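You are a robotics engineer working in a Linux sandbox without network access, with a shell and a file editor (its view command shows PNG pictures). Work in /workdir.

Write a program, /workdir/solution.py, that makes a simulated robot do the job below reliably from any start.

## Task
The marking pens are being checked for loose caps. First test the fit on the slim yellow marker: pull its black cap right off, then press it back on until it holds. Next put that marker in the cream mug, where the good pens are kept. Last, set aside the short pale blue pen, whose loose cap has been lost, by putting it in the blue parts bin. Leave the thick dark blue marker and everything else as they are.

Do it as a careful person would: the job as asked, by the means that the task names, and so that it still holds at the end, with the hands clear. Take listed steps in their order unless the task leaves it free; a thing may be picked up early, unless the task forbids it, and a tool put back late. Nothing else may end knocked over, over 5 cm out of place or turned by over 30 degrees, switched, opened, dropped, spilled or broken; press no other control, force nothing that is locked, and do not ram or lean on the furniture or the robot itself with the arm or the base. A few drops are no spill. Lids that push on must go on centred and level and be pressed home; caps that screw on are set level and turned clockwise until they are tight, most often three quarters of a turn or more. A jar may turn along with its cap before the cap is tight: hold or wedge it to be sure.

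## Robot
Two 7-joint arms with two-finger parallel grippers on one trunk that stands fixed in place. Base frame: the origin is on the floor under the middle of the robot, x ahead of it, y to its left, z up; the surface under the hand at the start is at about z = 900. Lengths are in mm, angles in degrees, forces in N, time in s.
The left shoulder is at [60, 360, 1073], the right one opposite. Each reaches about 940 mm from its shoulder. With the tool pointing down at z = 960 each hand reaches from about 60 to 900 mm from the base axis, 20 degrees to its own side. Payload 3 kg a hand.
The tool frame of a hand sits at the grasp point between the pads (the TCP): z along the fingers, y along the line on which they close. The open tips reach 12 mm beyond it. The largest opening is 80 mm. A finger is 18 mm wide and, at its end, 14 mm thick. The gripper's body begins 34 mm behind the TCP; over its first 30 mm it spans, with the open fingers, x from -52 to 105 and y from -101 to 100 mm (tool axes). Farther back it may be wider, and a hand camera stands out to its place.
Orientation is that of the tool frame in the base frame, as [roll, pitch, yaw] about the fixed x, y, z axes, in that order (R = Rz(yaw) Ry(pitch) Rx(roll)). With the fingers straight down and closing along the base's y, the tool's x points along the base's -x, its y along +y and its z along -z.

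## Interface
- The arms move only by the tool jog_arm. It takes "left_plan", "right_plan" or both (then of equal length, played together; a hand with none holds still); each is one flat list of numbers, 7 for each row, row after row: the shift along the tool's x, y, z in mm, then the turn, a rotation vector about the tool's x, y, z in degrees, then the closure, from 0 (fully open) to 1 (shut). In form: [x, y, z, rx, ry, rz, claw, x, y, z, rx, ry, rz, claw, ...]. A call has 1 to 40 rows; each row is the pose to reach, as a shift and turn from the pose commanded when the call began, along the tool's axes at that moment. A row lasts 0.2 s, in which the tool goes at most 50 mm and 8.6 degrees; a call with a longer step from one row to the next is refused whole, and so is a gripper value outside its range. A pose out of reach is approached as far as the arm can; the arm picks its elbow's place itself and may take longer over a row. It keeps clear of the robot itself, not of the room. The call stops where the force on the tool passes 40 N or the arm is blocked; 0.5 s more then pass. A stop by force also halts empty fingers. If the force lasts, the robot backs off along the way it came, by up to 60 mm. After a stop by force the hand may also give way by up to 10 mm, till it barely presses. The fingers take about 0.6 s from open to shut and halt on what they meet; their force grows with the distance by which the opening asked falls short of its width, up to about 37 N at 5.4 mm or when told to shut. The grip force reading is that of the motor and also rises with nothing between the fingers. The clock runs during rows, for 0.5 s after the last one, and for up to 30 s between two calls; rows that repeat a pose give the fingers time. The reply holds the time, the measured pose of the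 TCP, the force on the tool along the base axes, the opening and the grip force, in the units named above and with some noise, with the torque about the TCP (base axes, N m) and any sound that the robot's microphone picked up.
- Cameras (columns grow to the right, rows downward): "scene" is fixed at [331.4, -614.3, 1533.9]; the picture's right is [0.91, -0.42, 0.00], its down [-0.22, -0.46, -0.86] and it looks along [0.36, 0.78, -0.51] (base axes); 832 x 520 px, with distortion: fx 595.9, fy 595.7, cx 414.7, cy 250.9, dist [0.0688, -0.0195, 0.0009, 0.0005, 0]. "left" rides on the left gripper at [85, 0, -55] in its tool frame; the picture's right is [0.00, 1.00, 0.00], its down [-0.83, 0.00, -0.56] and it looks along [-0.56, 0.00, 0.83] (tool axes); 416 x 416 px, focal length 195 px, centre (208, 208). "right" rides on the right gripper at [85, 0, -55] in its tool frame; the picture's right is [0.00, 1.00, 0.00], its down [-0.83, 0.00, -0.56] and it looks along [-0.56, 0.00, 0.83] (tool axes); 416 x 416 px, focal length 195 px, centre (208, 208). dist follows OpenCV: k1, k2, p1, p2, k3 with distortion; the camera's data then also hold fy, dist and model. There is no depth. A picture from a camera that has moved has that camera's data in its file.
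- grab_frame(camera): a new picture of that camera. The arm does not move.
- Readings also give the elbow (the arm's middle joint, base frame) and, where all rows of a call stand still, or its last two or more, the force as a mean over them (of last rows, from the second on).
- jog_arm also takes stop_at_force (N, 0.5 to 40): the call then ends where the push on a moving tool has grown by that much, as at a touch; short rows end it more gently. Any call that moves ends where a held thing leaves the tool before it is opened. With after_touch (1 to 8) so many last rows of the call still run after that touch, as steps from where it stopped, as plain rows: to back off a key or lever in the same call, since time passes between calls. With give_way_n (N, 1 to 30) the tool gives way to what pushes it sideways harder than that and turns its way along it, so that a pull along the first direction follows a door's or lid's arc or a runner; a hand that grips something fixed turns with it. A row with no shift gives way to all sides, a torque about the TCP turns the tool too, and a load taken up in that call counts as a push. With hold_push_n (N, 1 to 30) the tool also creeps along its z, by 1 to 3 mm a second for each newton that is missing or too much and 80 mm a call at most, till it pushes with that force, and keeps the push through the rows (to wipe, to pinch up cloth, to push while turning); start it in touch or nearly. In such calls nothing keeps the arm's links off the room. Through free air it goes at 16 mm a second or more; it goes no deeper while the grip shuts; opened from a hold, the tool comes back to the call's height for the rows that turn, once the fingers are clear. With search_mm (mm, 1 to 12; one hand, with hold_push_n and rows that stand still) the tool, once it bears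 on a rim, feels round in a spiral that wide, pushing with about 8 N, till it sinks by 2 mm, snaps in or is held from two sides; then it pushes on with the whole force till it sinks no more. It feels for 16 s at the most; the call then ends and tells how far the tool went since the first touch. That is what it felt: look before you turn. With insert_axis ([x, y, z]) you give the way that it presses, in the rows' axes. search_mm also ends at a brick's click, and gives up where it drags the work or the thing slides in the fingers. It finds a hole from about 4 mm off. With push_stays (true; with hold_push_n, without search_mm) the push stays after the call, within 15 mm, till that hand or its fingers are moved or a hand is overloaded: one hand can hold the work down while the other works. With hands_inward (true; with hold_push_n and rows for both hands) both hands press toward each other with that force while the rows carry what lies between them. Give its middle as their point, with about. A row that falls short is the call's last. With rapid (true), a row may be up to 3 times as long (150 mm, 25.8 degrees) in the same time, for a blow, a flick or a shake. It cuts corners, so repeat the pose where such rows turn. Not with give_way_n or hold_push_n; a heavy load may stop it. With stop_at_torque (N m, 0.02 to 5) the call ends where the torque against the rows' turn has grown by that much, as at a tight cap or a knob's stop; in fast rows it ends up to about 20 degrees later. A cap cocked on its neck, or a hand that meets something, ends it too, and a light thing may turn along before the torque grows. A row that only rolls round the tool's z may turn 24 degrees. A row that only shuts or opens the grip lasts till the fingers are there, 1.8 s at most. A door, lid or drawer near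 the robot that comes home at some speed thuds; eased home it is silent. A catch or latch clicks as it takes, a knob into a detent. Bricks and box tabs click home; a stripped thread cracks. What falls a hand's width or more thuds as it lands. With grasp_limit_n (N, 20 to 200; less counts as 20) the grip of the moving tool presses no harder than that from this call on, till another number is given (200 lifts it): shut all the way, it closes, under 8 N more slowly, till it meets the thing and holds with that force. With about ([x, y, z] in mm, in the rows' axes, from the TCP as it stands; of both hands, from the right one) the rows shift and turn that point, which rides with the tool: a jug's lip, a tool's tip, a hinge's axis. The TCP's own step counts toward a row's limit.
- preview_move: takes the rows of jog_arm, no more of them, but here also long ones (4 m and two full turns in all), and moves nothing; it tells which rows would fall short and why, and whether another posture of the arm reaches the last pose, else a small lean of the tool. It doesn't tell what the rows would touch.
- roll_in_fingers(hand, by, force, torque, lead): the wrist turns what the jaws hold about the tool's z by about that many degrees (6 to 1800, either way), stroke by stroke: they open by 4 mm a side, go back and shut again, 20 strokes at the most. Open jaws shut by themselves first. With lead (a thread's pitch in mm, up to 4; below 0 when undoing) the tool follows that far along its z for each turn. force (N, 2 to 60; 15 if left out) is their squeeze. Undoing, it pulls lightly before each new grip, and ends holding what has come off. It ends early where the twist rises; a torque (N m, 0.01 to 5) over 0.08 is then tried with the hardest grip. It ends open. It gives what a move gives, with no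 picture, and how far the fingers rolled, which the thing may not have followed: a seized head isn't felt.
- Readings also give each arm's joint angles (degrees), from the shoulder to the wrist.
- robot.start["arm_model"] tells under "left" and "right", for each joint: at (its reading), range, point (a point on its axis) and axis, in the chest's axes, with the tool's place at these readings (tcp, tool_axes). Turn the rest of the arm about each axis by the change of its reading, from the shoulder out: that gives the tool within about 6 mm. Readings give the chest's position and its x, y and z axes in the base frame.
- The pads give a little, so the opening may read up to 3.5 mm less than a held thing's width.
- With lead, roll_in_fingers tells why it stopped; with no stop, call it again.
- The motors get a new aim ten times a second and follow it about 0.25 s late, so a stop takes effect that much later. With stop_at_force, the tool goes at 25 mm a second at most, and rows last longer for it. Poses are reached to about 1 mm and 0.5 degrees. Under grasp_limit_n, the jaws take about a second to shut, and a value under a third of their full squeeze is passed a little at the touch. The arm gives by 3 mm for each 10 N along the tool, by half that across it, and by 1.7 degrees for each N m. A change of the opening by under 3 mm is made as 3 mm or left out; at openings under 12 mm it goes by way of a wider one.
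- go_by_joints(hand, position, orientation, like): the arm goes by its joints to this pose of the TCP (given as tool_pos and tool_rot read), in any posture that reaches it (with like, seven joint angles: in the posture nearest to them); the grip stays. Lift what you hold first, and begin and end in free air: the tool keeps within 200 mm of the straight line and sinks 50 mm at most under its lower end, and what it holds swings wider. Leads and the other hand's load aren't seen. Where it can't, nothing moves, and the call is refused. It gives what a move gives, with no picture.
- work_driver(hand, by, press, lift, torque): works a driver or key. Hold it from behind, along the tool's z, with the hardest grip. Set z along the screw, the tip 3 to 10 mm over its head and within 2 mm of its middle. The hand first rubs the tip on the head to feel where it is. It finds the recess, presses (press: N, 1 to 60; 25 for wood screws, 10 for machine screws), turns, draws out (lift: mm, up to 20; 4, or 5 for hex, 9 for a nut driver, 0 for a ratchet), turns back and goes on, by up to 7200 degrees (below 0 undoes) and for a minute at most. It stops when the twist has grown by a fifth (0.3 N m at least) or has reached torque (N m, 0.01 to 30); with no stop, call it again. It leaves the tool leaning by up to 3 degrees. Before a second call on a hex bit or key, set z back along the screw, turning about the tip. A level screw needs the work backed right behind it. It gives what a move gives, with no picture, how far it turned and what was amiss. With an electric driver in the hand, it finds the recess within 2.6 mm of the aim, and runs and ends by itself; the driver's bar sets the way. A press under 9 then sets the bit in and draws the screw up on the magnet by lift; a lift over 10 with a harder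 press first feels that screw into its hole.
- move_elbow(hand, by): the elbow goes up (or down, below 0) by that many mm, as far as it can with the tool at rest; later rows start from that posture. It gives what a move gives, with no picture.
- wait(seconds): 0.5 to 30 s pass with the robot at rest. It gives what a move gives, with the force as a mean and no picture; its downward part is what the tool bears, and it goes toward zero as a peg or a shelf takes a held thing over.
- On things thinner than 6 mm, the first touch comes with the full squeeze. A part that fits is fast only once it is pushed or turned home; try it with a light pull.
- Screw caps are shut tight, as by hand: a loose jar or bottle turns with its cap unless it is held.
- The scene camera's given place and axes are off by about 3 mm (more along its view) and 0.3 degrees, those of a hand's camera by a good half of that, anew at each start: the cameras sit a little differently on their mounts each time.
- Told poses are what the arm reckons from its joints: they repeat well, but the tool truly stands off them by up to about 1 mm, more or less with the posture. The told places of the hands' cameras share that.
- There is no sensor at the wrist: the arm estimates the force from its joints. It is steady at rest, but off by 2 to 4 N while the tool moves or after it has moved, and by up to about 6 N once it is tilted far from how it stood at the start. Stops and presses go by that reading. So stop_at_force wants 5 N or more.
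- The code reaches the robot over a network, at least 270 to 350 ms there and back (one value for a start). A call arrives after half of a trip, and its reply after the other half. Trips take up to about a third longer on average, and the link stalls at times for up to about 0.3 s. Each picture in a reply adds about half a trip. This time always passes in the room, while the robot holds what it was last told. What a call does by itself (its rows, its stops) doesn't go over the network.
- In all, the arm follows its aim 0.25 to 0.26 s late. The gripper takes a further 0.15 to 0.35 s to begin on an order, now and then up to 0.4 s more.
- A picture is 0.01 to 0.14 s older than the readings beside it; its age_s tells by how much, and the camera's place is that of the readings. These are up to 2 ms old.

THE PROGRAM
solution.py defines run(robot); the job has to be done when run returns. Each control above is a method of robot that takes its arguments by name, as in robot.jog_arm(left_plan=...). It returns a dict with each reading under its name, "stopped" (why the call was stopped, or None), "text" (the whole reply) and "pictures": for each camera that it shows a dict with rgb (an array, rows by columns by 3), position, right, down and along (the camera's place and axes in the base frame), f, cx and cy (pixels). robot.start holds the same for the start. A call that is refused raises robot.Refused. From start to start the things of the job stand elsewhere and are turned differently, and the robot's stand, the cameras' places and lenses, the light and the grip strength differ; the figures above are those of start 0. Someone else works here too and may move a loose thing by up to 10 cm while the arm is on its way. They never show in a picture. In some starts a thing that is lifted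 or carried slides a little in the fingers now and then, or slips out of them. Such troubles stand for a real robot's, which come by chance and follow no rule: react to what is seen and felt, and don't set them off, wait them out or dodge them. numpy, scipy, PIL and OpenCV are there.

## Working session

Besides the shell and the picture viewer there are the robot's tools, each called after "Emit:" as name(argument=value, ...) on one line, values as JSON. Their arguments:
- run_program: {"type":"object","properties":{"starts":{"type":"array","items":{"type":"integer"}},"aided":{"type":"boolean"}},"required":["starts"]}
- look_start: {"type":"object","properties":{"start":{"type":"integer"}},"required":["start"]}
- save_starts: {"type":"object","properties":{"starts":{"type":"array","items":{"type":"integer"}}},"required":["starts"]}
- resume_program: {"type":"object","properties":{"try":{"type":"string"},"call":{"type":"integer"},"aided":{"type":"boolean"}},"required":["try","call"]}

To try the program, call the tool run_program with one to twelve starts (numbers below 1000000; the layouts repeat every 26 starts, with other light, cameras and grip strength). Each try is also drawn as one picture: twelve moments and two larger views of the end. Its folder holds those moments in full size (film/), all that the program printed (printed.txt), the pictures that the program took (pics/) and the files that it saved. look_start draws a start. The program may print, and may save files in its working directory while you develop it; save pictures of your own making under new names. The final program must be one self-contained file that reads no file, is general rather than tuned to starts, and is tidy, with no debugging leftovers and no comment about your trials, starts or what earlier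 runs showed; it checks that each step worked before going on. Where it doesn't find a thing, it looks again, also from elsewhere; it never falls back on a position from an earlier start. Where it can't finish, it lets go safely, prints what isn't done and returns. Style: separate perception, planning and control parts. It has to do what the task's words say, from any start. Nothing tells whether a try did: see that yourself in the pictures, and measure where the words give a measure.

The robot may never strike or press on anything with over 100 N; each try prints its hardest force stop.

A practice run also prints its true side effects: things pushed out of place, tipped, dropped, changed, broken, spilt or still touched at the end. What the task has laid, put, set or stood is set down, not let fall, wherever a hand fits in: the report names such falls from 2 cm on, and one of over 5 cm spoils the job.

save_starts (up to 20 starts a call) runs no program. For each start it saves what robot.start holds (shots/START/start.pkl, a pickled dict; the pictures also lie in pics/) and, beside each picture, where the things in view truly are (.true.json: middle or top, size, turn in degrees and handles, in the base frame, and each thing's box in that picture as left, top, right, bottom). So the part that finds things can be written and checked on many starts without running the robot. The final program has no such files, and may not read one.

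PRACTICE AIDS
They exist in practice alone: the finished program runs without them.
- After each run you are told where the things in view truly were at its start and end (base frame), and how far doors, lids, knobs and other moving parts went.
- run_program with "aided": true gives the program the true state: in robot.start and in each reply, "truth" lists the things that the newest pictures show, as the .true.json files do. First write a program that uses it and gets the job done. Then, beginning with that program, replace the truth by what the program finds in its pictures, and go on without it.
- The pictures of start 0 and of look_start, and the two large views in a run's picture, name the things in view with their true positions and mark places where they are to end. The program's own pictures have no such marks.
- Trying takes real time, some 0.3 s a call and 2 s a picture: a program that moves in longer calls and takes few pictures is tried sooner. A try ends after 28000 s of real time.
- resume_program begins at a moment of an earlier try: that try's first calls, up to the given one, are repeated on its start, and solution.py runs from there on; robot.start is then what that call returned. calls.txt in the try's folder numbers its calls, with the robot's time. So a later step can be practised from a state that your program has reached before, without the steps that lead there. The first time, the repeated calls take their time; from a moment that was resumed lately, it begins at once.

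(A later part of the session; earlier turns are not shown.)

Emit:
run_program(starts=[128,129,130,131,132,133,134,135,136,137,138,139])

```text
start 128: the program ran to its end; ended at 332 s after 144 calls; force stops 0; side effects: none; picture: runs/043_start128/film.png
truly, at the start (base frame, mm): bullet marker middle [660.0, 18.0, 908.0], turned -90.0 degrees; mug middle [626.0, 379.0, 947.0], turned 141.0 degrees; flux pen middle [582.0, -129.0, 910.0], turned -67.0 degrees; parts bin middle [887.0, 69.0, 962.0], turned 0.0 degrees; paint marker cap middle [605.0, 273.0, 912.0], turned -136.0 degrees; paint marker middle [567.0, 249.0, 912.0], turned -91.0 degrees; spray bottle trigger middle [933.0, 460.0, 1125.0], turned to -0.0 degrees (shut 0.0, open 20.0); sponge middle [800.0, 430.0, 916.0]; desk fan vanes middle [837.0, 664.0, 1165.0], turned to 0.0 degrees (shut 0.0, open 180.0); sanding block middle [830.0, 270.0, 915.0], turned -85.0 degrees; guide rail middle [630.0, 600.0, 907.0], turned -90.0 degrees
truly, at the end (base frame, mm): mug middle [626.0, 379.0, 947.0], turned 141.0 degrees; flux pen middle [861.0, 37.0, 914.0], turned 76.0 degrees; parts bin middle [887.0, 69.0, 962.0], turned 0.0 degrees; bullet marker cap middle [643.0, 370.0, 986.0], turned 134.0 degrees; paint marker middle [567.0, 249.0, 912.0], turned -91.0 degrees; paint marker cap middle [605.0, 273.0, 912.0], turned -136.0 degrees
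truly, parts that move: spray bottle trigger turns from 0 (shut) to 20 (open) degrees: -0 at the start, -0 to -0 on the way, -0 at the end; desk fan vanes turns from 0 (shut) to 180 (open) degrees: 0 at the start, 0 to 0 on the way, 0 at the end; desk fan speed dial turns from 0 (shut) to 120 (open) degrees: 0 at the start, 0 to 0 on the way, 0 at the end; kitchen scale tare button slides from 0 (shut) to 2 (open) mm: -0 at the start, -0 to -0 on the way, -0 at the end
Setback: a move was stopped (stopped in row 12 (left hand): the held thing left the tool; the commanded pose is now the measured one).
Setback: a move was stopped (stopped in row 17 (right hand): the held thing left the tool; the commanded pose is now the measured one).
The job is done.
time 331.5 pics 33

start 129: the program ran to its end; ended at 234 s after 91 calls; force stops 0; side effects: none; picture: runs/043_start129/film.png
truly, at the start (base frame, mm): bullet marker middle [610.0, 18.0, 908.0], turned -90.0 degrees; mug middle [682.0, 241.0, 947.0], turned 98.0 degrees; flux pen middle [532.0, -129.0, 910.0], turned -67.0 degrees; parts bin middle [845.0, 57.0, 962.0], turned -76.0 degrees; kitchen scale tare button middle [664.0, -235.0, 919.0], slid to -0.0 (shut 0.0, open 2.0); aluminium block middle [610.0, -340.0, 915.0], turned -90.0 degrees; paint marker middle [517.0, 249.0, 912.0], turned -91.0 degrees
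truly, at the end (base frame, mm): bullet marker middle [688.0, 223.0, 951.0], turned 139.0 degrees; mug middle [682.0, 241.0, 947.0], turned 98.0 degrees; flux pen middle [869.0, 60.0, 914.0], turned -61.0 degrees; parts bin middle [845.0, 57.0, 962.0], turned -76.0 degrees; bullet marker cap middle [688.0, 223.0, 986.0], turned 133.0 degrees; paint marker middle [517.0, 249.0, 912.0], turned -91.0 degrees; paint marker cap middle [555.0, 273.0, 912.0], turned -136.0 degrees
truly, parts that move: kitchen scale tare button slides from 0 (shut) to 2 (open) mm: -0 at the start, -0 to -0 on the way, -0 at the end
The job is done.
time 233.9 pics 13

start 130: the program ran to its end; ended at 183 s after 80 calls; force stops 0; side effects: none; picture: runs/043_start130/film.png
truly, at the start (base frame, mm): bullet marker middle [660.0, 18.0, 908.0], turned -90.0 degrees; mug middle [715.0, 121.0, 947.0], turned 93.0 degrees; flux pen middle [582.0, -129.0, 910.0], turned -67.0 degrees; parts bin middle [900.0, 70.0, 962.0], turned -90.0 degrees; paint marker middle [567.0, 249.0, 912.0], turned -91.0 degrees; paint marker cap middle [605.0, 273.0, 912.0], turned -136.0 degrees; aluminium block middle [660.0, -340.0, 915.0], turned -90.0 degrees; kitchen scale tare button middle [714.0, -235.0, 919.0], slid to -0.0 (shut 0.0, open 2.0); bullet marker cap middle [692.0, 33.0, 908.0], turned -134.0 degrees; sanding block middle [830.0, 270.0, 915.0], turned -85.0 degrees; spray bottle trigger middle [933.0, 460.0, 1125.0], turned to -0.0 degrees (shut 0.0, open 20.0); kitchen scale middle [800.0, -180.0, 909.0], turned -90.0 degrees
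truly, at the end (base frame, mm): bullet marker middle [713.0, 101.0, 951.0], turned 164.0 degrees; mug middle [715.0, 121.0, 947.0], turned 93.0 degrees; flux pen middle [904.0, 109.0, 914.0], turned 56.0 degrees; parts bin middle [900.0, 70.0, 962.0], turned -90.0 degrees; paint marker middle [567.0, 249.0, 912.0], turned -91.0 degrees; paint marker cap middle [605.0, 273.0, 912.0], turned -136.0 degrees; bullet marker cap middle [713.0, 101.0, 986.0], turned 165.0 degrees
truly, parts that move: kitchen scale tare button slides from 0 (shut) to 2 (open) mm: -0 at the start, -0 to -0 on the way, -0 at the end; spray bottle trigger turns from 0 (shut) to 20 (open) degrees: -0 at the start, -0 to -0 on the way, -0 at the end
The job is done.
time 183.0 pics 13

start 131: the program ran to its end; ended at 227 s after 107 calls; force stops 0; side effects: none; picture: runs/043_start131/film.png
truly, at the start (base frame, mm): bullet marker middle [610.0, 18.0, 908.0], turned -90.0 degrees; mug middle [517.0, 141.0, 947.0], turned -175.0 degrees; flux pen middle [532.0, -129.0, 910.0], turned -67.0 degrees; parts bin middle [839.0, 43.0, 962.0], turned -68.0 degrees; kitchen scale tare button middle [664.0, -235.0, 919.0], slid to -0.0 (shut 0.0, open 2.0); aluminium block middle [610.0, -340.0, 915.0], turned -90.0 degrees; paint marker middle [517.0, 249.0, 912.0], turned -91.0 degrees; kitchen scale middle [750.0, -180.0, 909.0], turned -90.0 degrees
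truly, at the end (base frame, mm): bullet marker middle [537.0, 142.0, 951.0], turned 109.0 degrees; mug middle [517.0, 141.0, 947.0], turned -175.0 degrees; flux pen middle [897.0, 41.0, 914.0], turned 132.0 degrees; parts bin middle [839.0, 43.0, 962.0], turned -68.0 degrees; bullet marker cap middle [537.0, 142.0, 986.0], turned 114.0 degrees; paint marker middle [517.0, 249.0, 912.0], turned -91.0 degrees; paint marker cap middle [555.0, 273.0, 912.0], turned -136.0 degrees
truly, parts that move: kitchen scale tare button slides from 0 (shut) to 2 (open) mm: -0 at the start, -0 to -0 on the way, -0 at the end
Setback: a move was stopped (stopped in row 8 (right hand): the held thing left the tool; the commanded pose is now the measured one).
The job is done.
time 227.1 pics 22

start 132: the program ran to its end; ended at 182 s after 79 calls; force stops 0; side effects: none; picture: runs/043_start132/film.png
truly, at the start (base frame, mm): bullet marker middle [610.0, 18.0, 908.0], turned -90.0 degrees; mug middle [539.0, 138.0, 947.0], turned 172.0 degrees; flux pen middle [532.0, -129.0, 910.0], turned -67.0 degrees; parts bin middle [817.0, 103.0, 962.0], turned -97.0 degrees; paint marker cap middle [555.0, 273.0, 912.0], turned -136.0 degrees; paint marker middle [517.0, 249.0, 912.0], turned -91.0 degrees; sanding block middle [780.0, 270.0, 915.0], turned -85.0 degrees; bullet marker cap middle [642.0, 33.0, 908.0], turned -134.0 degrees; spray bottle trigger middle [883.0, 460.0, 1125.0], turned to -0.0 degrees (shut 0.0, open 20.0); sponge middle [750.0, 430.0, 916.0]
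truly, at the end (base frame, mm): mug middle [539.0, 138.0, 947.0], turned 172.0 degrees; flux pen middle [849.0, 94.0, 914.0], turned -79.0 degrees; parts bin middle [817.0, 103.0, 962.0], turned -97.0 degrees; bullet marker cap middle [561.0, 135.0, 986.0], turned 133.0 degrees; paint marker middle [517.0, 249.0, 912.0], turned -91.0 degrees; paint marker cap middle [555.0, 273.0, 912.0], turned -136.0 degrees
truly, parts that move: spray bottle trigger turns from 0 (shut) to 20 (open) degrees: -0 at the start, -0 to -0 on the way, -0 at the end; kitchen scale tare button slides from 0 (shut) to 2 (open) mm: -0 at the start, -0 to -0 on the way, -0 at the end
The job is done.
time 182.0 pics 13

start 133: the program ran to its end; ended at 194 s after 88 calls; force stops 0; side effects: none; picture: runs/043_start133/film.png
truly, at the start (base frame, mm): bullet marker middle [610.0, -32.0, 908.0], turned -90.0 degrees; mug middle [677.0, 200.0, 947.0], turned 98.0 degrees; flux pen middle [532.0, -179.0, 910.0], turned -67.0 degrees; parts bin middle [850.0, 20.0, 962.0], turned -90.0 degrees; paint marker middle [517.0, 199.0, 912.0], turned -91.0 degrees; paint marker cap middle [555.0, 223.0, 912.0], turned -136.0 degrees; kitchen scale tare button middle [664.0, -285.0, 919.0], slid to -0.0 (shut 0.0, open 2.0); aluminium block middle [610.0, -390.0, 915.0], turned -90.0 degrees; kitchen scale middle [750.0, -230.0, 909.0], turned -90.0 degrees; bullet marker cap middle [642.0, -17.0, 908.0], turned -134.0 degrees; sanding block middle [780.0, 220.0, 915.0], turned -85.0 degrees; sponge middle [750.0, 380.0, 916.0]
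truly, at the end (base frame, mm): bullet marker middle [678.0, 185.0, 951.0], turned 135.0 degrees; mug middle [677.0, 200.0, 947.0], turned 98.0 degrees; flux pen middle [788.0, 54.0, 914.0], turned -106.0 degrees; parts bin middle [850.0, 20.0, 962.0], turned -90.0 degrees; bullet marker cap middle [678.0, 185.0, 986.0], turned 136.0 degrees; paint marker cap middle [555.0, 223.0, 912.0], turned -136.0 degrees; paint marker middle [517.0, 199.0, 912.0], turned -91.0 degrees; spray bottle trigger middle [883.0, 410.0, 1125.0], turned to -0.0 degrees (shut 0.0, open 20.0); sponge middle [750.0, 380.0, 916.0]
truly, parts that move: kitchen scale tare button slides from 0 (shut) to 2 (open) mm: -0 at the start, -0 to -0 on the way, -0 at the end; spray bottle trigger turns from 0 (shut) to 20 (open) degrees: -0 at the start, -0 to -0 on the way, -0 at the end; desk fan vanes turns from 0 (shut) to 180 (open) degrees: 0 at the start, 0 to 0 on the way, 0 at the end
The job is done.
time 194.3 pics 16

start 134: the program ran to its end; ended at 193 s after 90 calls; force stops 0; side effects: none; picture: runs/043_start134/film.png
truly, at the start (base frame, mm): bullet marker middle [610.0, -32.0, 908.0], turned -90.0 degrees; mug middle [646.0, 110.0, 947.0], turned -85.0 degrees; flux pen middle [532.0, -179.0, 910.0], turned -67.0 degrees; parts bin middle [837.0, -3.0, 962.0], turned -77.0 degrees; paint marker cap middle [555.0, 223.0, 912.0], turned -136.0 degrees; paint marker middle [517.0, 199.0, 912.0], turned -91.0 degrees; kitchen scale tare button middle [664.0, -285.0, 919.0], slid to -0.0 (shut 0.0, open 2.0); aluminium block middle [610.0, -390.0, 915.0], turned -90.0 degrees; bullet marker cap middle [642.0, -17.0, 908.0], turned -134.0 degrees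; sanding block middle [780.0, 220.0, 915.0], turned -85.0 degrees; kitchen scale middle [750.0, -230.0, 909.0], turned -90.0 degrees; spray bottle trigger middle [883.0, 410.0, 1125.0], turned to -0.0 degrees (shut 0.0, open 20.0); sponge middle [750.0, 380.0, 916.0]
truly, at the end (base frame, mm): bullet marker middle [644.0, 129.0, 951.0], turned 134.0 degrees; mug middle [646.0, 110.0, 947.0], turned -85.0 degrees; flux pen middle [811.0, -9.0, 914.0], turned -54.0 degrees; parts bin middle [837.0, -3.0, 962.0], turned -77.0 degrees; bullet marker cap middle [644.0, 129.0, 986.0], turned 134.0 degrees; paint marker cap middle [555.0, 223.0, 912.0], turned -136.0 degrees; paint marker middle [517.0, 199.0, 912.0], turned -91.0 degrees; spray bottle trigger middle [883.0, 410.0, 1125.0], turned to -0.0 degrees (shut 0.0, open 20.0); guide rail middle [580.0, 550.0, 907.0], turned -90.0 degrees; sponge middle [750.0, 380.0, 916.0]; desk fan vanes middle [787.0, 614.0, 1165.0], turned to 0.0 degrees (shut 0.0, open 180.0)
truly, parts that move: kitchen scale tare button slides from 0 (shut) to 2 (open) mm: -0 at the start, -0 to -0 on the way, -0 at the end; spray bottle trigger turns from 0 (shut) to 20 (open) degrees: -0 at the start, -0 to -0 on the way, -0 at the end; desk fan vanes turns from 0 (shut) to 180 (open) degrees: 0 at the start, 0 to 0 on the way, 0 at the end
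The job is done.
time 192.7 pics 16

start 135: the program ran to its end; ended at 174 s after 80 calls; force stops 0; side effects: none; picture: runs/043_start135/film.png
truly, at the start (base frame, mm): bullet marker middle [610.0, 68.0, 908.0], turned -90.0 degrees; mug middle [646.0, 186.0, 947.0], turned 82.0 degrees; flux pen middle [532.0, -79.0, 910.0], turned -67.0 degrees; parts bin middle [852.0, 80.0, 962.0], turned -96.0 degrees; kitchen scale tare button middle [664.0, -185.0, 919.0], slid to -0.0 (shut 0.0, open 2.0); aluminium block middle [610.0, -290.0, 915.0], turned -90.0 degrees; paint marker middle [517.0, 299.0, 912.0], turned -91.0 degrees; paint marker cap middle [555.0, 323.0, 912.0], turned -136.0 degrees; kitchen scale middle [750.0, -130.0, 909.0], turned -90.0 degrees; bullet marker cap middle [642.0, 83.0, 908.0], turned -134.0 degrees
truly, at the end (base frame, mm): bullet marker middle [645.0, 171.0, 951.0], turned 134.0 degrees; mug middle [646.0, 186.0, 947.0], turned 82.0 degrees; flux pen middle [898.0, 97.0, 914.0], turned -62.0 degrees; parts bin middle [852.0, 80.0, 962.0], turned -97.0 degrees; bullet marker cap middle [645.0, 171.0, 986.0], turned 134.0 degrees; paint marker middle [517.0, 299.0, 912.0], turned -91.0 degrees; paint marker cap middle [555.0, 323.0, 912.0], turned -136.0 degrees; aluminium block middle [610.0, -290.0, 915.0], turned -90.0 degrees
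truly, parts that move: kitchen scale tare button slides from 0 (shut) to 2 (open) mm: -0 at the start, -0 to -0 on the way, -0 at the end; spray bottle trigger turns from 0 (shut) to 20 (open) degrees: -0 at the start, -0 to -0 on the way, -0 at the end
The job is done.
time 174.3 pics 13

start 136: the program ran to its end; ended at 209 s after 94 calls; force stops 0; side effects: none; picture: runs/043_start136/film.png
truly, at the start (base frame, mm): bullet marker middle [610.0, 18.0, 908.0], turned -90.0 degrees; mug middle [568.0, 135.0, 947.0], turned -26.0 degrees; flux pen middle [532.0, -129.0, 910.0], turned -67.0 degrees; parts bin middle [834.0, 67.0, 962.0], turned -84.0 degrees; paint marker middle [517.0, 249.0, 912.0], turned -91.0 degrees; paint marker cap middle [555.0, 273.0, 912.0], turned -136.0 degrees; bullet marker cap middle [642.0, 33.0, 908.0], turned -134.0 degrees
truly, at the end (base frame, mm): bullet marker middle [552.0, 145.0, 951.0], turned 131.0 degrees; mug middle [568.0, 135.0, 947.0], turned -26.0 degrees; flux pen middle [889.0, 84.0, 914.0], turned 137.0 degrees; parts bin middle [834.0, 67.0, 962.0], turned -84.0 degrees; bullet marker cap middle [552.0, 145.0, 986.0], turned 131.0 degrees; paint marker middle [517.0, 249.0, 912.0], turned -91.0 degrees; paint marker cap middle [555.0, 273.0, 912.0], turned -136.0 degrees
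truly, parts that move: kitchen scale tare button slides from 0 (shut) to 2 (open) mm: -0 at the start, -0 to -0 on the way, -0 at the end; spray bottle trigger turns from 0 (shut) to 20 (open) degrees: -0 at the start, -0 to -0 on the way, -0 at the end
The job is done.
time 208.9 pics 17

start 137: the program ran to its end; ended at 201 s after 81 calls; force stops 0; side effects: none; picture: runs/043_start137/film.png
truly, at the start (base frame, mm): bullet marker middle [660.0, 18.0, 908.0], turned -90.0 degrees; mug middle [654.0, 372.0, 947.0], turned 5.0 degrees; flux pen middle [582.0, -129.0, 910.0], turned -67.0 degrees; parts bin middle [875.0, 36.0, 962.0], turned 99.0 degrees; kitchen scale tare button middle [714.0, -235.0, 919.0], slid to -0.0 (shut 0.0, open 2.0); aluminium block middle [660.0, -340.0, 915.0], turned -90.0 degrees; paint marker cap middle [605.0, 273.0, 912.0], turned -136.0 degrees; paint marker middle [567.0, 249.0, 912.0], turned -91.0 degrees; kitchen scale middle [800.0, -180.0, 909.0], turned -90.0 degrees; spray bottle trigger middle [933.0, 460.0, 1125.0], turned to -0.0 degrees (shut 0.0, open 20.0)
truly, at the end (base frame, mm): mug middle [654.0, 372.0, 947.0], turned 5.0 degrees; flux pen middle [935.0, 83.0, 914.0], turned -114.0 degrees; parts bin middle [875.0, 36.0, 962.0], turned 99.0 degrees; bullet marker cap middle [634.0, 374.0, 986.0], turned 135.0 degrees; paint marker middle [567.0, 249.0, 912.0], turned -91.0 degrees; paint marker cap middle [605.0, 273.0, 912.0], turned -136.0 degrees
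truly, parts that move: kitchen scale tare button slides from 0 (shut) to 2 (open) mm: -0 at the start, -0 to -0 on the way, -0 at the end; spray bottle trigger turns from 0 (shut) to 20 (open) degrees: -0 at the start, -0 to -0 on the way, -0 at the end; desk fan vanes turns from 0 (shut) to 180 (open) degrees: 0 at the start, 0 to 0 on the way, 0 at the end; desk fan speed dial turns from 0 (shut) to 120 (open) degrees: 0 at the start, 0 to 0 on the way, 0 at the end
The job is done.
time 201.2 pics 13

start 138: the program ran to its end; ended at 204 s after 80 calls; force stops 0; side effects: flux pen was let fall 3 cm into its place; picture: runs/043_start138/film.png
truly, at the start (base frame, mm): bullet marker middle [660.0, -32.0, 908.0], turned -90.0 degrees; mug middle [585.0, 372.0, 947.0], turned 153.0 degrees; flux pen middle [582.0, -179.0, 910.0], turned -67.0 degrees; parts bin middle [892.0, 54.0, 962.0], turned 91.0 degrees; paint marker middle [567.0, 199.0, 912.0], turned -91.0 degrees; paint marker cap middle [605.0, 223.0, 912.0], turned -136.0 degrees
truly, at the end (base frame, mm): mug middle [585.0, 372.0, 947.0], turned 153.0 degrees; flux pen middle [821.0, 79.0, 914.0], turned 60.0 degrees; parts bin middle [892.0, 54.0, 962.0], turned 91.0 degrees; bullet marker cap middle [604.0, 367.0, 986.0], turned 135.0 degrees; paint marker middle [567.0, 199.0, 912.0], turned -91.0 degrees; paint marker cap middle [605.0, 223.0, 912.0], turned -136.0 degrees
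truly, parts that move: spray bottle trigger turns from 0 (shut) to 20 (open) degrees: -0 at the start, -0 to -0 on the way, -0 at the end; desk fan vanes turns from 0 (shut) to 180 (open) degrees: 0 at the start, 0 to 0 on the way, 0 at the end; desk fan speed dial turns from 0 (shut) to 120 (open) degrees: 0 at the start, 0 to 0 on the way, 0 at the end; kitchen scale tare button slides from 0 (shut) to 2 (open) mm: -0 at the start, -0 to -0 on the way, -0 at the end
The job is done.
time 203.5 pics 13

start 139: the program ran to its end; ended at 184 s after 81 calls; force stops 0; side effects: none; picture: runs/043_start139/film.png
truly, at the start (base frame, mm): bullet marker middle [660.0, -32.0, 908.0], turned -90.0 degrees; mug middle [617.0, 81.0, 947.0], turned -15.0 degrees; flux pen middle [582.0, -179.0, 910.0], turned -67.0 degrees; parts bin middle [885.0, 10.0, 962.0], turned -111.0 degrees; paint marker middle [567.0, 199.0, 912.0], turned -91.0 degrees; aluminium block middle [660.0, -390.0, 915.0], turned -90.0 degrees; kitchen scale tare button middle [714.0, -285.0, 919.0], slid to -0.0 (shut 0.0, open 2.0); paint marker cap middle [605.0, 223.0, 912.0], turned -136.0 degrees
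truly, at the end (base frame, mm): bullet marker middle [600.0, 88.0, 951.0], turned 136.0 degrees; mug middle [617.0, 81.0, 947.0], turned -15.0 degrees; flux pen middle [821.0, 38.0, 914.0], turned -12.0 degrees; parts bin middle [885.0, 10.0, 962.0], turned -111.0 degrees; bullet marker cap middle [600.0, 88.0, 986.0], turned 136.0 degrees; paint marker middle [567.0, 199.0, 912.0], turned -91.0 degrees; paint marker cap middle [605.0, 223.0, 912.0], turned -136.0 degrees
truly, parts that move: kitchen scale tare button slides from 0 (shut) to 2 (open) mm: -0 at the start, -0 to -0 on the way, -0 at the end; spray bottle trigger turns from 0 (shut) to 20 (open) degrees: -0 at the start, -0 to -0 on the way, -0 at the end
The job is done.
time 183.7 pics 13
```

```bash
cd /workdir && cat mk.sh && wc -l src/* && cat src/0_head.py
```

```text
#!/bin/bash
cd /workdir; cat src/*.py "$@" > solution.py; python3 -c "import ast;ast.parse(open('solution.py').read())"
  130 src/0_head.py
  520 src/1_perc.py
  380 src/2_plan.py
  643 src/3_control.py
 1673 total
"""Test the yellow marker's cap, stand the marker in the mug, put the pale pen in the bin.

The right hand takes each pen off the bench and the left hand takes it over by one end, so
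that it can be lowered end first onto the floor of the mug or the bin. The cap is pulled off
and pressed on again while both hands hold the marker. Whatever slips out of a hand is looked
for and picked up again.

Parts: known shapes, geometry, perception, planning, control, and the job itself.
Lengths are in mm, angles in degrees and forces in N.
"""
from collections import namedtuple
from contextlib import suppress
from copy import copy
from functools import lru_cache, partial
from itertools import product

import cv2
import numpy as np
from scipy.ndimage import maximum_filter
from scipy.spatial.transform import Rotation

# ======================================================================================
# Known shapes
# ======================================================================================

BENCH_Z = 900.0
WORK_AREA = ((380.0, 1060.0), (-520.0, 620.0))
SHARED_MIDDLE, SHARED_RADIUS = np.array([620.0, 0.0, BENCH_Z]), 330.0  # where both hands work
SHOULDER = {"left": np.array([60.0, 360.0, 1073.0]), "right": np.array([60.0, -360.0, 1073.0])}
PAD_CORNER = (11.1, 8.0, -6.1)  # where a pad meets its finger; y counts from the pad's face
FINGERTIP, FINGER_THICKNESS = 12.0, 14.0
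CAMERA_MOUNT = (85.0, 0.0, -55.0)

# A pen is a coloured barrel with a head, the cap or the bare nib, in front of it. Along its
# axis from the barrel's middle, it is picked up at `grip`, and the other hand takes the end
# that lies at `end`. From close by, it has to fit the picture better than `least_match`.
PenKind = namedtuple("PenKind", "name colour radius barrel head grip end least_match")
MARKER = PenKind("yellow marker", "yellow", 8.5, 63.0, 33.0, -6.0, 64.5, 0.5)
FLUX_PEN = PenKind("pale blue pen", "pale", 10.5, 56.0, 21.0, 17.0, -28.0, 0.4)
CAP = PenKind("marker's cap", "black", 8.3, 32.0, 0.0, -16.0, 16.0, 0.6)  # from its mouth to its top
MARKER_LENGTH, FLUX_LENGTH = MARKER.barrel + MARKER.head, FLUX_PEN.barrel + FLUX_PEN.head

MUG_RADIUS, MUG_RIM_Z, MUG_FLOOR_Z = 39.0, 995.0, 907.5
BIN_HALF_LENGTH, BIN_HALF_WIDTH = 117.5, 75.0
BIN_RIM_Z, BIN_LIP_Z, BIN_FLOOR_Z = 1025.0, 975.0, 903.5

# centre: middle of the barrel; axis: from the tail to the cap or nib.
Pen = namedtuple("Pen", "centre axis")
# centre: on the bench; yaw: toward the mug's handle, or from the bin's low front to its back.
Vessel = namedtuple("Vessel", "centre yaw")

# ======================================================================================
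# Geometry
# ======================================================================================

UP = np.array([0.0, 0.0, 1.0])


class Pose(namedtuple("Pose", "position rotation")):
    """A tool frame in the base frame."""

    def to_base(self, points):
        return self.position + np.asarray(points, float) @ self.rotation.T

    def to_tool(self, points):
        return (np.asarray(points, float) - self.position) @ self.rotation

    def shifted(self, offset):
        return Pose(self.to_base(offset), self.rotation)

    def advanced(self, distance):
        return self.shifted([0.0, 0.0, distance])

    def at_height(self, z):
        return Pose(np.array([self.position[0], self.position[1], z]), self.rotation)


Hand = namedtuple("Hand", "pose opening")


def unit(vector):
    return np.asarray(vector, float) / np.linalg.norm(vector)


def wrap(angle):
    return (angle + 180.0) % 360.0 - 180.0


def heading(angle):
    return np.array([np.cos(np.radians(angle)), np.sin(np.radians(angle)), 0.0])


def bearing(vector):
    return float(np.degrees(np.arctan2(vector[1], vector[0])))


def turn(axis, angle):
    return Rotation.from_euler(axis, angle, degrees=True).as_matrix()


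def ramp(value, low, high):
    return np.clip((value - low) / (high - low), 0.0, 1.0)


def circle(radius, z, count=24):
    angles = np.linspace(0.0, 2 * np.pi, count, endpoint=False)
    return np.c_[radius * np.cos(angles), radius * np.sin(angles), np.full(count, z)]


def corners(low, high):
    return np.array(list(product(*zip(low, high))), float)


def climb(score, start, steps, rounds):
    """Maximise score by a pattern search whose steps are halved `rounds` times."""
    best, steps = np.array(start, float), np.array(steps, float)
    top = score(best)
    for _ in range(rounds):
        for _ in range(12):
            before = top
            for shift in np.vstack([np.diag(steps), -np.diag(steps)]):
                value = score(best + shift)
                if value > top:
                    best, top = best + shift, value
            if top == before:
                break
        steps = steps / 2
    return best, top
```

```bash
cd /workdir && cat src/3_control.py | head -520
```

```text
# ======================================================================================
# Control
# ======================================================================================

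SIDES, OTHER = ("left", "right"), {"left": "right", "right": "left"}
FULL_OPENING = 80.0
STILL = (0.0,) * 6


class Setback(Exception):
    """A step has not worked, but may when it is begun afresh."""


class Impasse(Exception):
    """The job cannot go on."""


class Rig:
    """The arms and cameras, with their newest readings."""

    def __init__(self, robot):
        self.robot, self.readings = robot, robot.start
        self.closure = {side: float(self.opening(side) < 30.0) for side in SIDES}
        self.sounds = ""
        self.calibration, self.first_views = {}, []
        for camera, picture in robot.start["pictures"].items():
            view = View(picture, self.hand(camera))
            error = find_mount_error(view) if camera in SIDES else np.zeros(3)
            self.calibration[camera] = (view.gains, error)
            self.first_views.append(View(picture, self.hand(camera), view.gains, error))

    def pose(self, side):
        rotation = Rotation.from_euler("xyz", self.readings[f"{side}_tool_rot"], degrees=True)
        return Pose(np.array(self.readings[f"{side}_tool_pos"], float), rotation.as_matrix())

    def opening(self, side):
        return float(self.readings[f"{side}_grip_width"])

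    def force(self, side):
        return np.array(self.readings[f"{side}_contact_force"], float)

    def hand(self, camera):
        return Hand(self.pose(camera), self.opening(camera)) if camera in SIDES else None

    def holds(self, side):
        return self.closure[side] == 1.0 and 9.0 < self.opening(side) < 30.0

    def check_hold(self, kind, *sides):
        for side in sides:
            if not self.holds(side):
                raise Setback(f"the {kind.name} has slipped out of the {side} hand")

    def look(self, camera):
        picture = self.robot.grab_frame(camera=camera)["pictures"][camera]
        return View(picture, self.hand(camera), *self.calibration.get(camera, ()))

    def jog(self, rows, **options):
        """Play rows of shift and turn for one or both hands; True if the call was stopped."""
        plans = {f"{side}_plan": [float(value) for row in plan for value in (*row, self.closure[side])]
                 for side, plan in rows.items()}
        try:
            self.readings = self.robot.jog_arm(**plans, **options)
        except self.robot.Refused as refusal:
            raise Setback(f"a move was refused ({refusal})") from refusal
        self.sounds += " ".join(line for line in self.readings["text"].splitlines() if "heard" in line)
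        return bool(self.readings["stopped"])

    def rows_to(self, side, poses):
        start = self.pose(side)
        return [(*start.to_tool(pose.position),
                 *Rotation.from_matrix(start.rotation.T @ pose.rotation).as_rotvec(degrees=True))
                for pose in poses]

    def move(self, stride=35.0, **goals):
        """Move one or both hands through free air, and check that they arrive."""
        steps = max(steps_between(side, self.pose(side), goal, stride) for side, goal in goals.items())
        paths = {side: path_between(side, self.pose(side), goal, steps) for side, goal in goals.items()}
        for first in range(0, steps, 22):
            if self.jog({side: self.rows_to(side, path[first:first + 22]) for side, path in paths.items()}):
                raise Setback(f"a move was stopped ({self.readings['stopped']})")
        for side, goal in goals.items():
            miss = np.array(self.rows_to(side, [goal])[0])
            if np.linalg.norm(miss[:3]) > 8.0 or np.linalg.norm(miss[3:]) > 5.0:
                raise Setback(f"the {side} hand did not reach its place")

    def creep(self, side, goal, limit=6.0):
        """Move slowly toward the goal; True if the hand has met something, felt twice in one place."""
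        for _ in range(4):
            start = self.pose(side)
            steps = min(steps_between(side, start, goal, 5.0), 40)
            if not self.jog({side: self.rows_to(side, path_between(side, start, goal, steps))},
                            stop_at_force=limit):
                return False
            if np.linalg.norm(self.pose(side).position - start.position) < 3.0:
                break
        return True

    def slide(self, side, distance, stride=4.0, **options):
        """Shift the hand's aim along its fingers, whatever load it bears."""
        steps = min(int(abs(distance) / stride) + 1, 40)
        shifts = np.linspace(0.0, distance, steps + 1)[1:]
        return self.jog({side: [(0, 0, shift, 0, 0, 0) for shift in shifts]}, **options)

    def grip(self, side, opening=0.0):
        self.closure[side] = 1.0 - min(opening / FULL_OPENING, 1.0)
        self.jog({side: [STILL] * 3})

    def park(self, side, *coming):
        """Take a hand up and out of the other's way, which is to go to the `coming` poses."""
        goal = parking_pose(side, [self.pose(OTHER[side]), *coming])
        if np.linalg.norm(self.pose(side).position - goal.position) < 10.0:
            return
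        self.rise(side, HIGH_Z)
        angles = Rotation.from_matrix(goal.rotation).as_euler("xyz", degrees=True)
        try:
            self.readings = self.robot.go_by_joints(
                hand=side, position=goal.position.tolist(), orientation=angles.tolist(),
                like=self.robot.start[f"{side}_joint angles"])
        except self.robot.Refused:
            self.move(**{side: goal})

    def withdraw(self, side):
        """Draw a hand back along its fingers from whatever it is at, and park it."""
        if self.pose(side).position[2] < HIGH_Z - 5.0:
            self.move(**{side: within_reach(side, self.pose(side).advanced(-60.0))})
        self.park(side)

    def rise(self, side, z):
        if self.pose(side).position[2] < z - 5.0:
            self.move(**{side: within_reach(side, self.pose(side).at_height(z))})


class CapFit:
    """Moves of the cap in the left hand against the barrel in the right."""

    STIFFNESS = 1.05  # N per mm between the two hands when both hold the marker
    CLEAR_OF_NIB = 42.0

    def __init__(self, rig, seat):
        """`seat` is the left hand's pose at which the cap is home."""
        self.rig, self.giver, self.first_seat = rig, rig.pose("right"), seat
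        self.unloaded = rig.force("right")

    def seat(self):
        giver = self.rig.pose("right")
        return Pose(giver.to_base(self.giver.to_tool(self.first_seat.position)),
                    giver.rotation @ self.giver.rotation.T @ self.first_seat.rotation)

    def gap(self):
        return float(-self.seat().to_tool(self.rig.pose("left").position)[2])

    def shift(self):
        """How far the left hand is off the seat, in the right hand's frame."""
        return (self.rig.pose("left").position - self.seat().position) @ self.rig.pose("right").rotation

    def push(self):
        return float((self.rig.force("right") - self.unloaded) @ self.first_seat.rotation[:, 2])

    def pull_off(self):
        self.rig.slide("left", -60.0)
        self.rig.check_hold(MARKER, *SIDES)
        if self.gap() < 50.0:
            raise Setback("the cap did not come off")

    def find_neck(self, offset):
        """Bring the cap lightly over the nib, feeling round where it catches."""
        rig = self.rig
        if self.gap() < self.CLEAR_OF_NIB:
            rig.slide("left", self.gap() - self.CLEAR_OF_NIB, 8.0)
            rig.move(right=self.giver, left=self.first_seat.advanced(-self.CLEAR_OF_NIB))
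        rig.move(left=self.seat().shifted([offset, 0.0, -self.CLEAR_OF_NIB]))
        rig.slide("left", self.CLEAR_OF_NIB + 20.0, 3.0, stop_at_force=6.0)
        first_touch = self.gap()
        for _ in range(3):
            rig.check_hold(MARKER, *SIDES)
            before = self.gap()
            if before > 3.0:
                rig.jog({"left": [STILL] * 3}, hold_push_n=8.0, search_mm=5.0)
            if before - self.gap() < 2.0 or first_touch - self.gap() > 12.0:
                return

    def load(self, force, tolerance):
        for _ in range(3):
            if abs(force - self.push()) > tolerance and self.gap() > -20.0:
                self.rig.slide("left", (force - self.push()) / self.STIFFNESS, 3.0)
                self.rig.check_hold(MARKER, *SIDES)

    def press(self, force):
        """Press with this force, let the load off again and tug; True if the cap holds."""
        rig = self.rig
        self.load(force, 3.0)
        self.load(0.0, 1.5)
        if "snap" not in rig.sounds and abs(self.gap()) > 1.0:
            return False
        before = self.push()
        rig.slide("left", -4.5)
        resisted = before - self.push() > 2.5
        rig.slide("left", 4.5)
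        return resisted

    def is_round_neck(self):
        """Whether the cap meets the neck when it is nudged to either side."""
        rig, across, pushes = self.rig, self.first_seat.rotation[:, 0], []
        for nudge in (3.5, -7.0, 3.5):
            rig.jog({"left": [(nudge, 0, 0, 0, 0, 0)] * 2})
            pushes.append(rig.force("right") @ across)
        return min(pushes[0] - pushes[2], pushes[2] - pushes[1]) > 1.5

    def press_home(self):
        """Refit the cap, allowing for it or the barrel having slid in the pads."""
        rig = self.rig
        for offset in (0.0, 4.0, -4.0, 10.0, -10.0):
            rig.sounds = ""
            self.find_neck(offset)
            if self.press(15.0):
                return
            if self.is_round_neck():  # but askew: let it settle and take it afresh
                rig.grip("left", 2 * MARKER.radius + 8.0)
                rig.grip("left")
                if self.press(18.0) or self.press(25.0):
                    return
        rig.slide("left", self.gap() - 60.0, 8.0)
        raise Setback("the cap did not go back on")


# ======================================================================================
# The job
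# ======================================================================================

class Job:
    """The steps of the task, and what is known of the things on the bench."""

    def __init__(self, rig):
        self.rig = rig
        self.mug = self.bin = self.station = self.bin_plan = None
        self.bin_views = []
        self.tried = []  # places on the bench from which a grasp has failed or a stroke has begun
        self.sightings = {MARKER: [], CAP: [], FLUX_PEN: []}
        self.overlap = None  # how much of what the left hand holds lies between its fingers
        self.cap_in_doubt = self.cap_tested = self.pen_carried = False

    # ---- looking ----

    def look_around(self):
        """Fresh views of the bench from one lookout after another."""
        for side in SIDES:
            self.rig.park(side)
        for lookout in (PARKED, *LOOKOUTS):
            self.rig.move(**lookout)
            yield [self.rig.look(camera) for camera in ("scene", *SIDES)]

    def search(self, find, name, views=()):
        found = find(views) if views else None
        rounds = self.look_around()
        while not found:
            views = next(rounds, None)
            if views is None:
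                raise Impasse(f"the {name} is nowhere to be seen")
            found = find(views)
        return found

    def locate(self, kind, misses, views):
        return locate_pen([without_vessels(view, self.mug, self.bin) for view in views], kind, misses)

    def survey(self):
        views = self.rig.first_views
        self.mug = self.search(find_mug, "mug", views)
        self.bin = self.search(find_bin, "bin", views)
        self.sightings[MARKER] = self.search(partial(self.locate, MARKER, ()), MARKER.name, views)
        self.sightings[FLUX_PEN] = self.locate(FLUX_PEN, (), views)
        self.station = handover_station(self.sightings[MARKER][0])
        self.rig.move(left=self.mug_entry().at_height(HIGH_Z))
        self.look_at_mug()

    def is_surveyed(self):
        return self.station is not None

    def mug_entry(self):
        entry = plan_mug_entry(self.mug, self.bin)
        if entry is None:
            raise Setback("the hand has no room over the mug")
        return entry

    def look_at_vessels(self):
        views = next(self.look_around())
        self.mug, self.bin = find_mug(views) or self.mug, find_bin(views) or self.bin

    def look_at_mug(self):
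        """Update the mug's place from the left hand's camera; returns the view."""
        view = self.rig.look("left")
        centre, quality = fit_mug([view], self.mug.centre)
        if quality > 0.35:
            self.mug = Vessel(centre, self.mug.yaw)
        else:
            self.mug = self.search(find_mug, "mug", [view, self.rig.look("scene")])
        return view

    def look_at_bin(self):
        """Update the bin's place from the left hand's camera; returns the view."""
        view = self.rig.look("left")
        seen = follow_bin([view, self.rig.look("scene")], self.bin)
        if seen is None or displacement(self.bin, seen) > 18.0:
            self.bin_views = []
        if seen is None:
            raise Setback("the bin is not where it was")
        self.bin_views.append(view)
        self.bin, _ = fit_bin(self.bin_views, (*seen.centre[:2], seen.yaw), (3.0, 1.5))
        return view

    # ---- picking up ----

    def free_sides(self):
        return [side for side in ("right", "left") if not self.rig.holds(side)]

    def grasp_for(self, kind, pen):
        if is_standing(pen):
            return None
        return plan_grasp(kind, pen, self.mug, self.bin, self.free_sides(), self.tried)

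    def look_from(self, side, pose):
        rig = self.rig
        rig.park(OTHER[side], pose)
        rig.rise(side, LOOK_Z)
        rig.move(**{side: pose})
        return rig.look(side)

    def orient_cap(self, side, cap):
        """Look into both ends of the cap to tell which of them is its mouth."""
        return max((cap, Pen(cap.centre, -cap.axis)), key=lambda option: mouth_area(
            self.look_from(side, mouth_look_pose(side, option)), option))

    def measure(self, kind):
        """Find the pen and measure it from close by; returns it, its grasp and the view."""
        misses = []
        for ahead in (25.0, 0.0, 45.0) * 6:
            if not self.sightings[kind]:
                self.sightings[kind] = self.search(partial(self.locate, kind, misses), kind.name)
            guess = self.sightings[kind].pop(0)
            planned = self.grasp_for(kind, guess)
            side, pose = plan_look(guess, planned, self.mug, self.bin, self.free_sides(), ahead)
            view = without_vessels(self.look_from(side, pose), self.mug, self.bin)
            found = find_pens_close_by(view, kind)
            if not found:
                misses.append(guess.centre)
                continue
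            pen, self.sightings[kind] = found[0], found[:1]
            if not is_same_place(kind, pen, guess):
                continue
            if kind is CAP and self.grasp_for(kind, pen):
                pen = self.orient_cap(side, pen)
            grasp = self.grasp_for(kind, pen)
            if grasp is None:
                self.look_at_vessels()
                if self.grasp_for(kind, pen) is None:
                    self.nudge(kind, pen)
                    self.sightings[kind] = []
            elif kind is CAP or (planned and planned.side == grasp.side):
                return pen, grasp, view
        raise Impasse(f"the {kind.name} is not where a hand can get at it")

    def nudge(self, kind, pen):
        """Push the pen toward where a hand can get at it, by a stroke that has not yet been tried."""
        rig = self.rig
        for side, start, end in plan_nudges(kind, pen, self.mug, self.bin, self.free_sides(), self.station):
            if is_among(start, self.tried):
                continue
            self.tried.append(start.position)
            rig.park(OTHER[side], start)
            rig.grip(side)
            rig.move(**{side: start.at_height(TRAVEL_Z)})
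            blocked = rig.creep(side, start, 8.0)
            if not blocked:
                rig.creep(side, end, 8.0)
            rig.rise(side, TRAVEL_Z)
            if not blocked:
                return
        raise Impasse(f"the {kind.name} is hemmed in")

    def try_grasp(self, kind, pen, grasp):
        """Come down over the pen, check that it still lies there, grip it and lift it."""
        rig, side = self.rig, grasp.side
        rig.park(OTHER[side], grasp.pose)
        rig.grip(side, grasp.opening)
        rig.move(**{side: grasp.pose.at_height(LOOK_Z + grasp.headroom)})
        blocked = rig.creep(side, grasp.pose.at_height(LAST_LOOK_Z + grasp.headroom), 8.0)
        if not blocked and still_lies_there(rig.look(side), kind, pen):
            blocked = rig.creep(side, grasp.pose, 8.0) and rig.pose(side).position[2] > GRASP_Z + 22.0
            if not blocked:
                rig.grip(side)
            if blocked or abs(rig.opening(side) - 2 * kind.radius) > 4.5:
                rig.grip(side, grasp.opening)
                self.tried.append(grasp.pose.position)
        rig.rise(side, LOOK_Z + grasp.headroom)
        if blocked:
            raise Setback(f"the hand met something on its way down to the {kind.name}")
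        return rig.holds(side)

    def set_down(self, side, pose):
        rig = self.rig
        rig.rise(side, TRAVEL_Z)
        rig.park(OTHER[side], pose)
        rig.move(**{side: pose.at_height(HIGH_Z)})
        rig.creep(side, pose, 8.0)
        rig.grip(side, 45.0)
        rig.rise(side, TRAVEL_Z)

    def pick_up(self, kind):
        """End with the pen crosswise in the right hand; returns the grasp and the pen as it lay."""
        for _ in range(10):
            pen, grasp, _ = self.measure(kind)
            if not self.try_grasp(kind, pen, grasp):
                continue
            if grasp.direct:
                self.sightings[kind] = []
                return grasp, pen
            spot = bare_spot([self.rig.look(camera) for camera in ("scene", OTHER[grasp.side])],
                             self.mug, self.station)
            relay = plan_relay(kind, pen, grasp, spot)
            self.set_down(grasp.side, relay)
            shifted = relay.rotation @ grasp.pose.rotation.T
            self.sightings[kind] = [Pen(relay.to_base(grasp.pose.to_tool(pen.centre)), shifted @ pen.axis)]
        raise Impasse(f"the {kind.name} could not be picked up")

    # ---- from hand to hand ----

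    def present(self, kind):
        """Pick the pen up and hold it out to the left hand; returns its free end in the right's frame."""
        grasp, pen = self.pick_up(kind)
        giver = giving_pose(self.station)
        end = grasp.pose.to_tool(pen.centre + kind.end * pen.axis) * [1, 0, 1]
        self.rig.move(right=giver, left=taking_pose(giver, end, -110.0))
        self.rig.check_hold(kind, "right")
        return end

    def take_end(self, kind, end, overlap):
        """Find the pen's free end by touch and grip it with the left hand; returns the end as felt."""
        rig = self.rig

        def left_at(depth):
            return taking_pose(rig.pose("right"), end, depth)
        rig.grip("left")
        rig.move(left=left_at(-22.0))
        if not rig.creep("left", left_at(18.0), 5.0):
            rig.check_hold(kind, "right")
            raise Setback(f"the end of the {kind.name} is not where it should be")
        tips = rig.pose("right").to_tool(rig.pose("left").to_base([0, 0, FINGERTIP]))
        end = np.array([tips[0], end[1], end[2]])
        self.overlap = min(overlap, -end[0] - FINGER_ROOM)
        rig.move(left=left_at(-8.0))
        if self.overlap < min(TAIL_OVERLAPS):
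            raise Setback(f"too little of the {kind.name} sticks out of the right hand")
        rig.grip("left", 2 * kind.radius + 24.0)
        if rig.creep("left", left_at(self.overlap), 8.0):
            raise Setback(f"the left hand could not get round the {kind.name}")
        rig.grip("left")
        rig.check_hold(kind, *SIDES)
        return end

    def let_left_have(self, kind):
        rig = self.rig
        rig.grip("right", 2 * kind.radius + 24.0)
        rig.move(right=rig.pose("right").advanced(-60.0))
        rig.move(right=rig.pose("right").advanced(-90.0), left=rig.pose("left").at_height(HIGH_Z))
        rig.park("right")
        rig.check_hold(kind, "left")

    # ---- putting down ----

    def stand_in_mug(self):
        rig = self.rig
        protrusion = FINGERTIP - self.overlap + MARKER_LENGTH
        for _ in range(5):
            aim, entry = self.mug, self.mug_entry()
            rig.move(left=entry.at_height(HIGH_Z))
            rig.check_hold(MARKER, "left")
            self.look_at_mug()
            if displacement(aim, self.mug) > 10.0:
                continue
            entry = self.mug_entry()
            rig.move(left=entry.at_height(MUG_RIM_Z + protrusion + 12.0))
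            rig.creep("left", entry.at_height(MUG_FLOOR_Z + protrusion - 8.0), 5.0)
            if rig.pose("left").position[2] < MUG_FLOOR_Z + protrusion + 20.0:
                rig.grip("left", 27.0)
                rig.rise("left", HIGH_Z)
                return
            rig.rise("left", HIGH_Z)
        raise Setback("the marker did not go into the mug")

    def update_bin_plan(self, overlaps):
        """Plan afresh if the bin or the hold on the pen is not as the plan had it; True if so."""
        plan = self.bin_plan
        if plan and plan.overlap in overlaps and displacement(plan.made_for, self.bin) < 9.0:
            return False
        self.bin_plan = plan_bin_entry(self.mug, self.bin, overlaps)
        return True

    def lower_into_bin(self):
        rig, overlap = self.rig, self.overlap
        self.update_bin_plan([overlap])
        for _ in range(5):
            for pose in route_past_mug(rig.pose("left"), above_bin(self.bin_plan.entry, overlap), self.mug):
                rig.move(left=pose)
            rig.check_hold(FLUX_PEN, "left")
            self.look_at_bin()
            if self.update_bin_plan([overlap]):
                continue
            entry, _, made_for = self.bin_plan
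            entry = Pose(entry.position + self.bin.centre - made_for.centre, entry.rotation)
            rig.creep("left", entry.advanced(9.0 if fall_height(entry, overlap) > 40.0 else 4.0), 5.0)
            low_enough = fall_height(rig.pose("left"), overlap) < ALLOWED_FALL
            if low_enough:
                rig.grip("left", 32.0)
            rig.move(left=above_bin(entry, overlap), stride=20.0)
            if low_enough:
                return
            self.bin_plan, self.bin_views = None, []
            self.look_at_bin()
            self.update_bin_plan([overlap])
```

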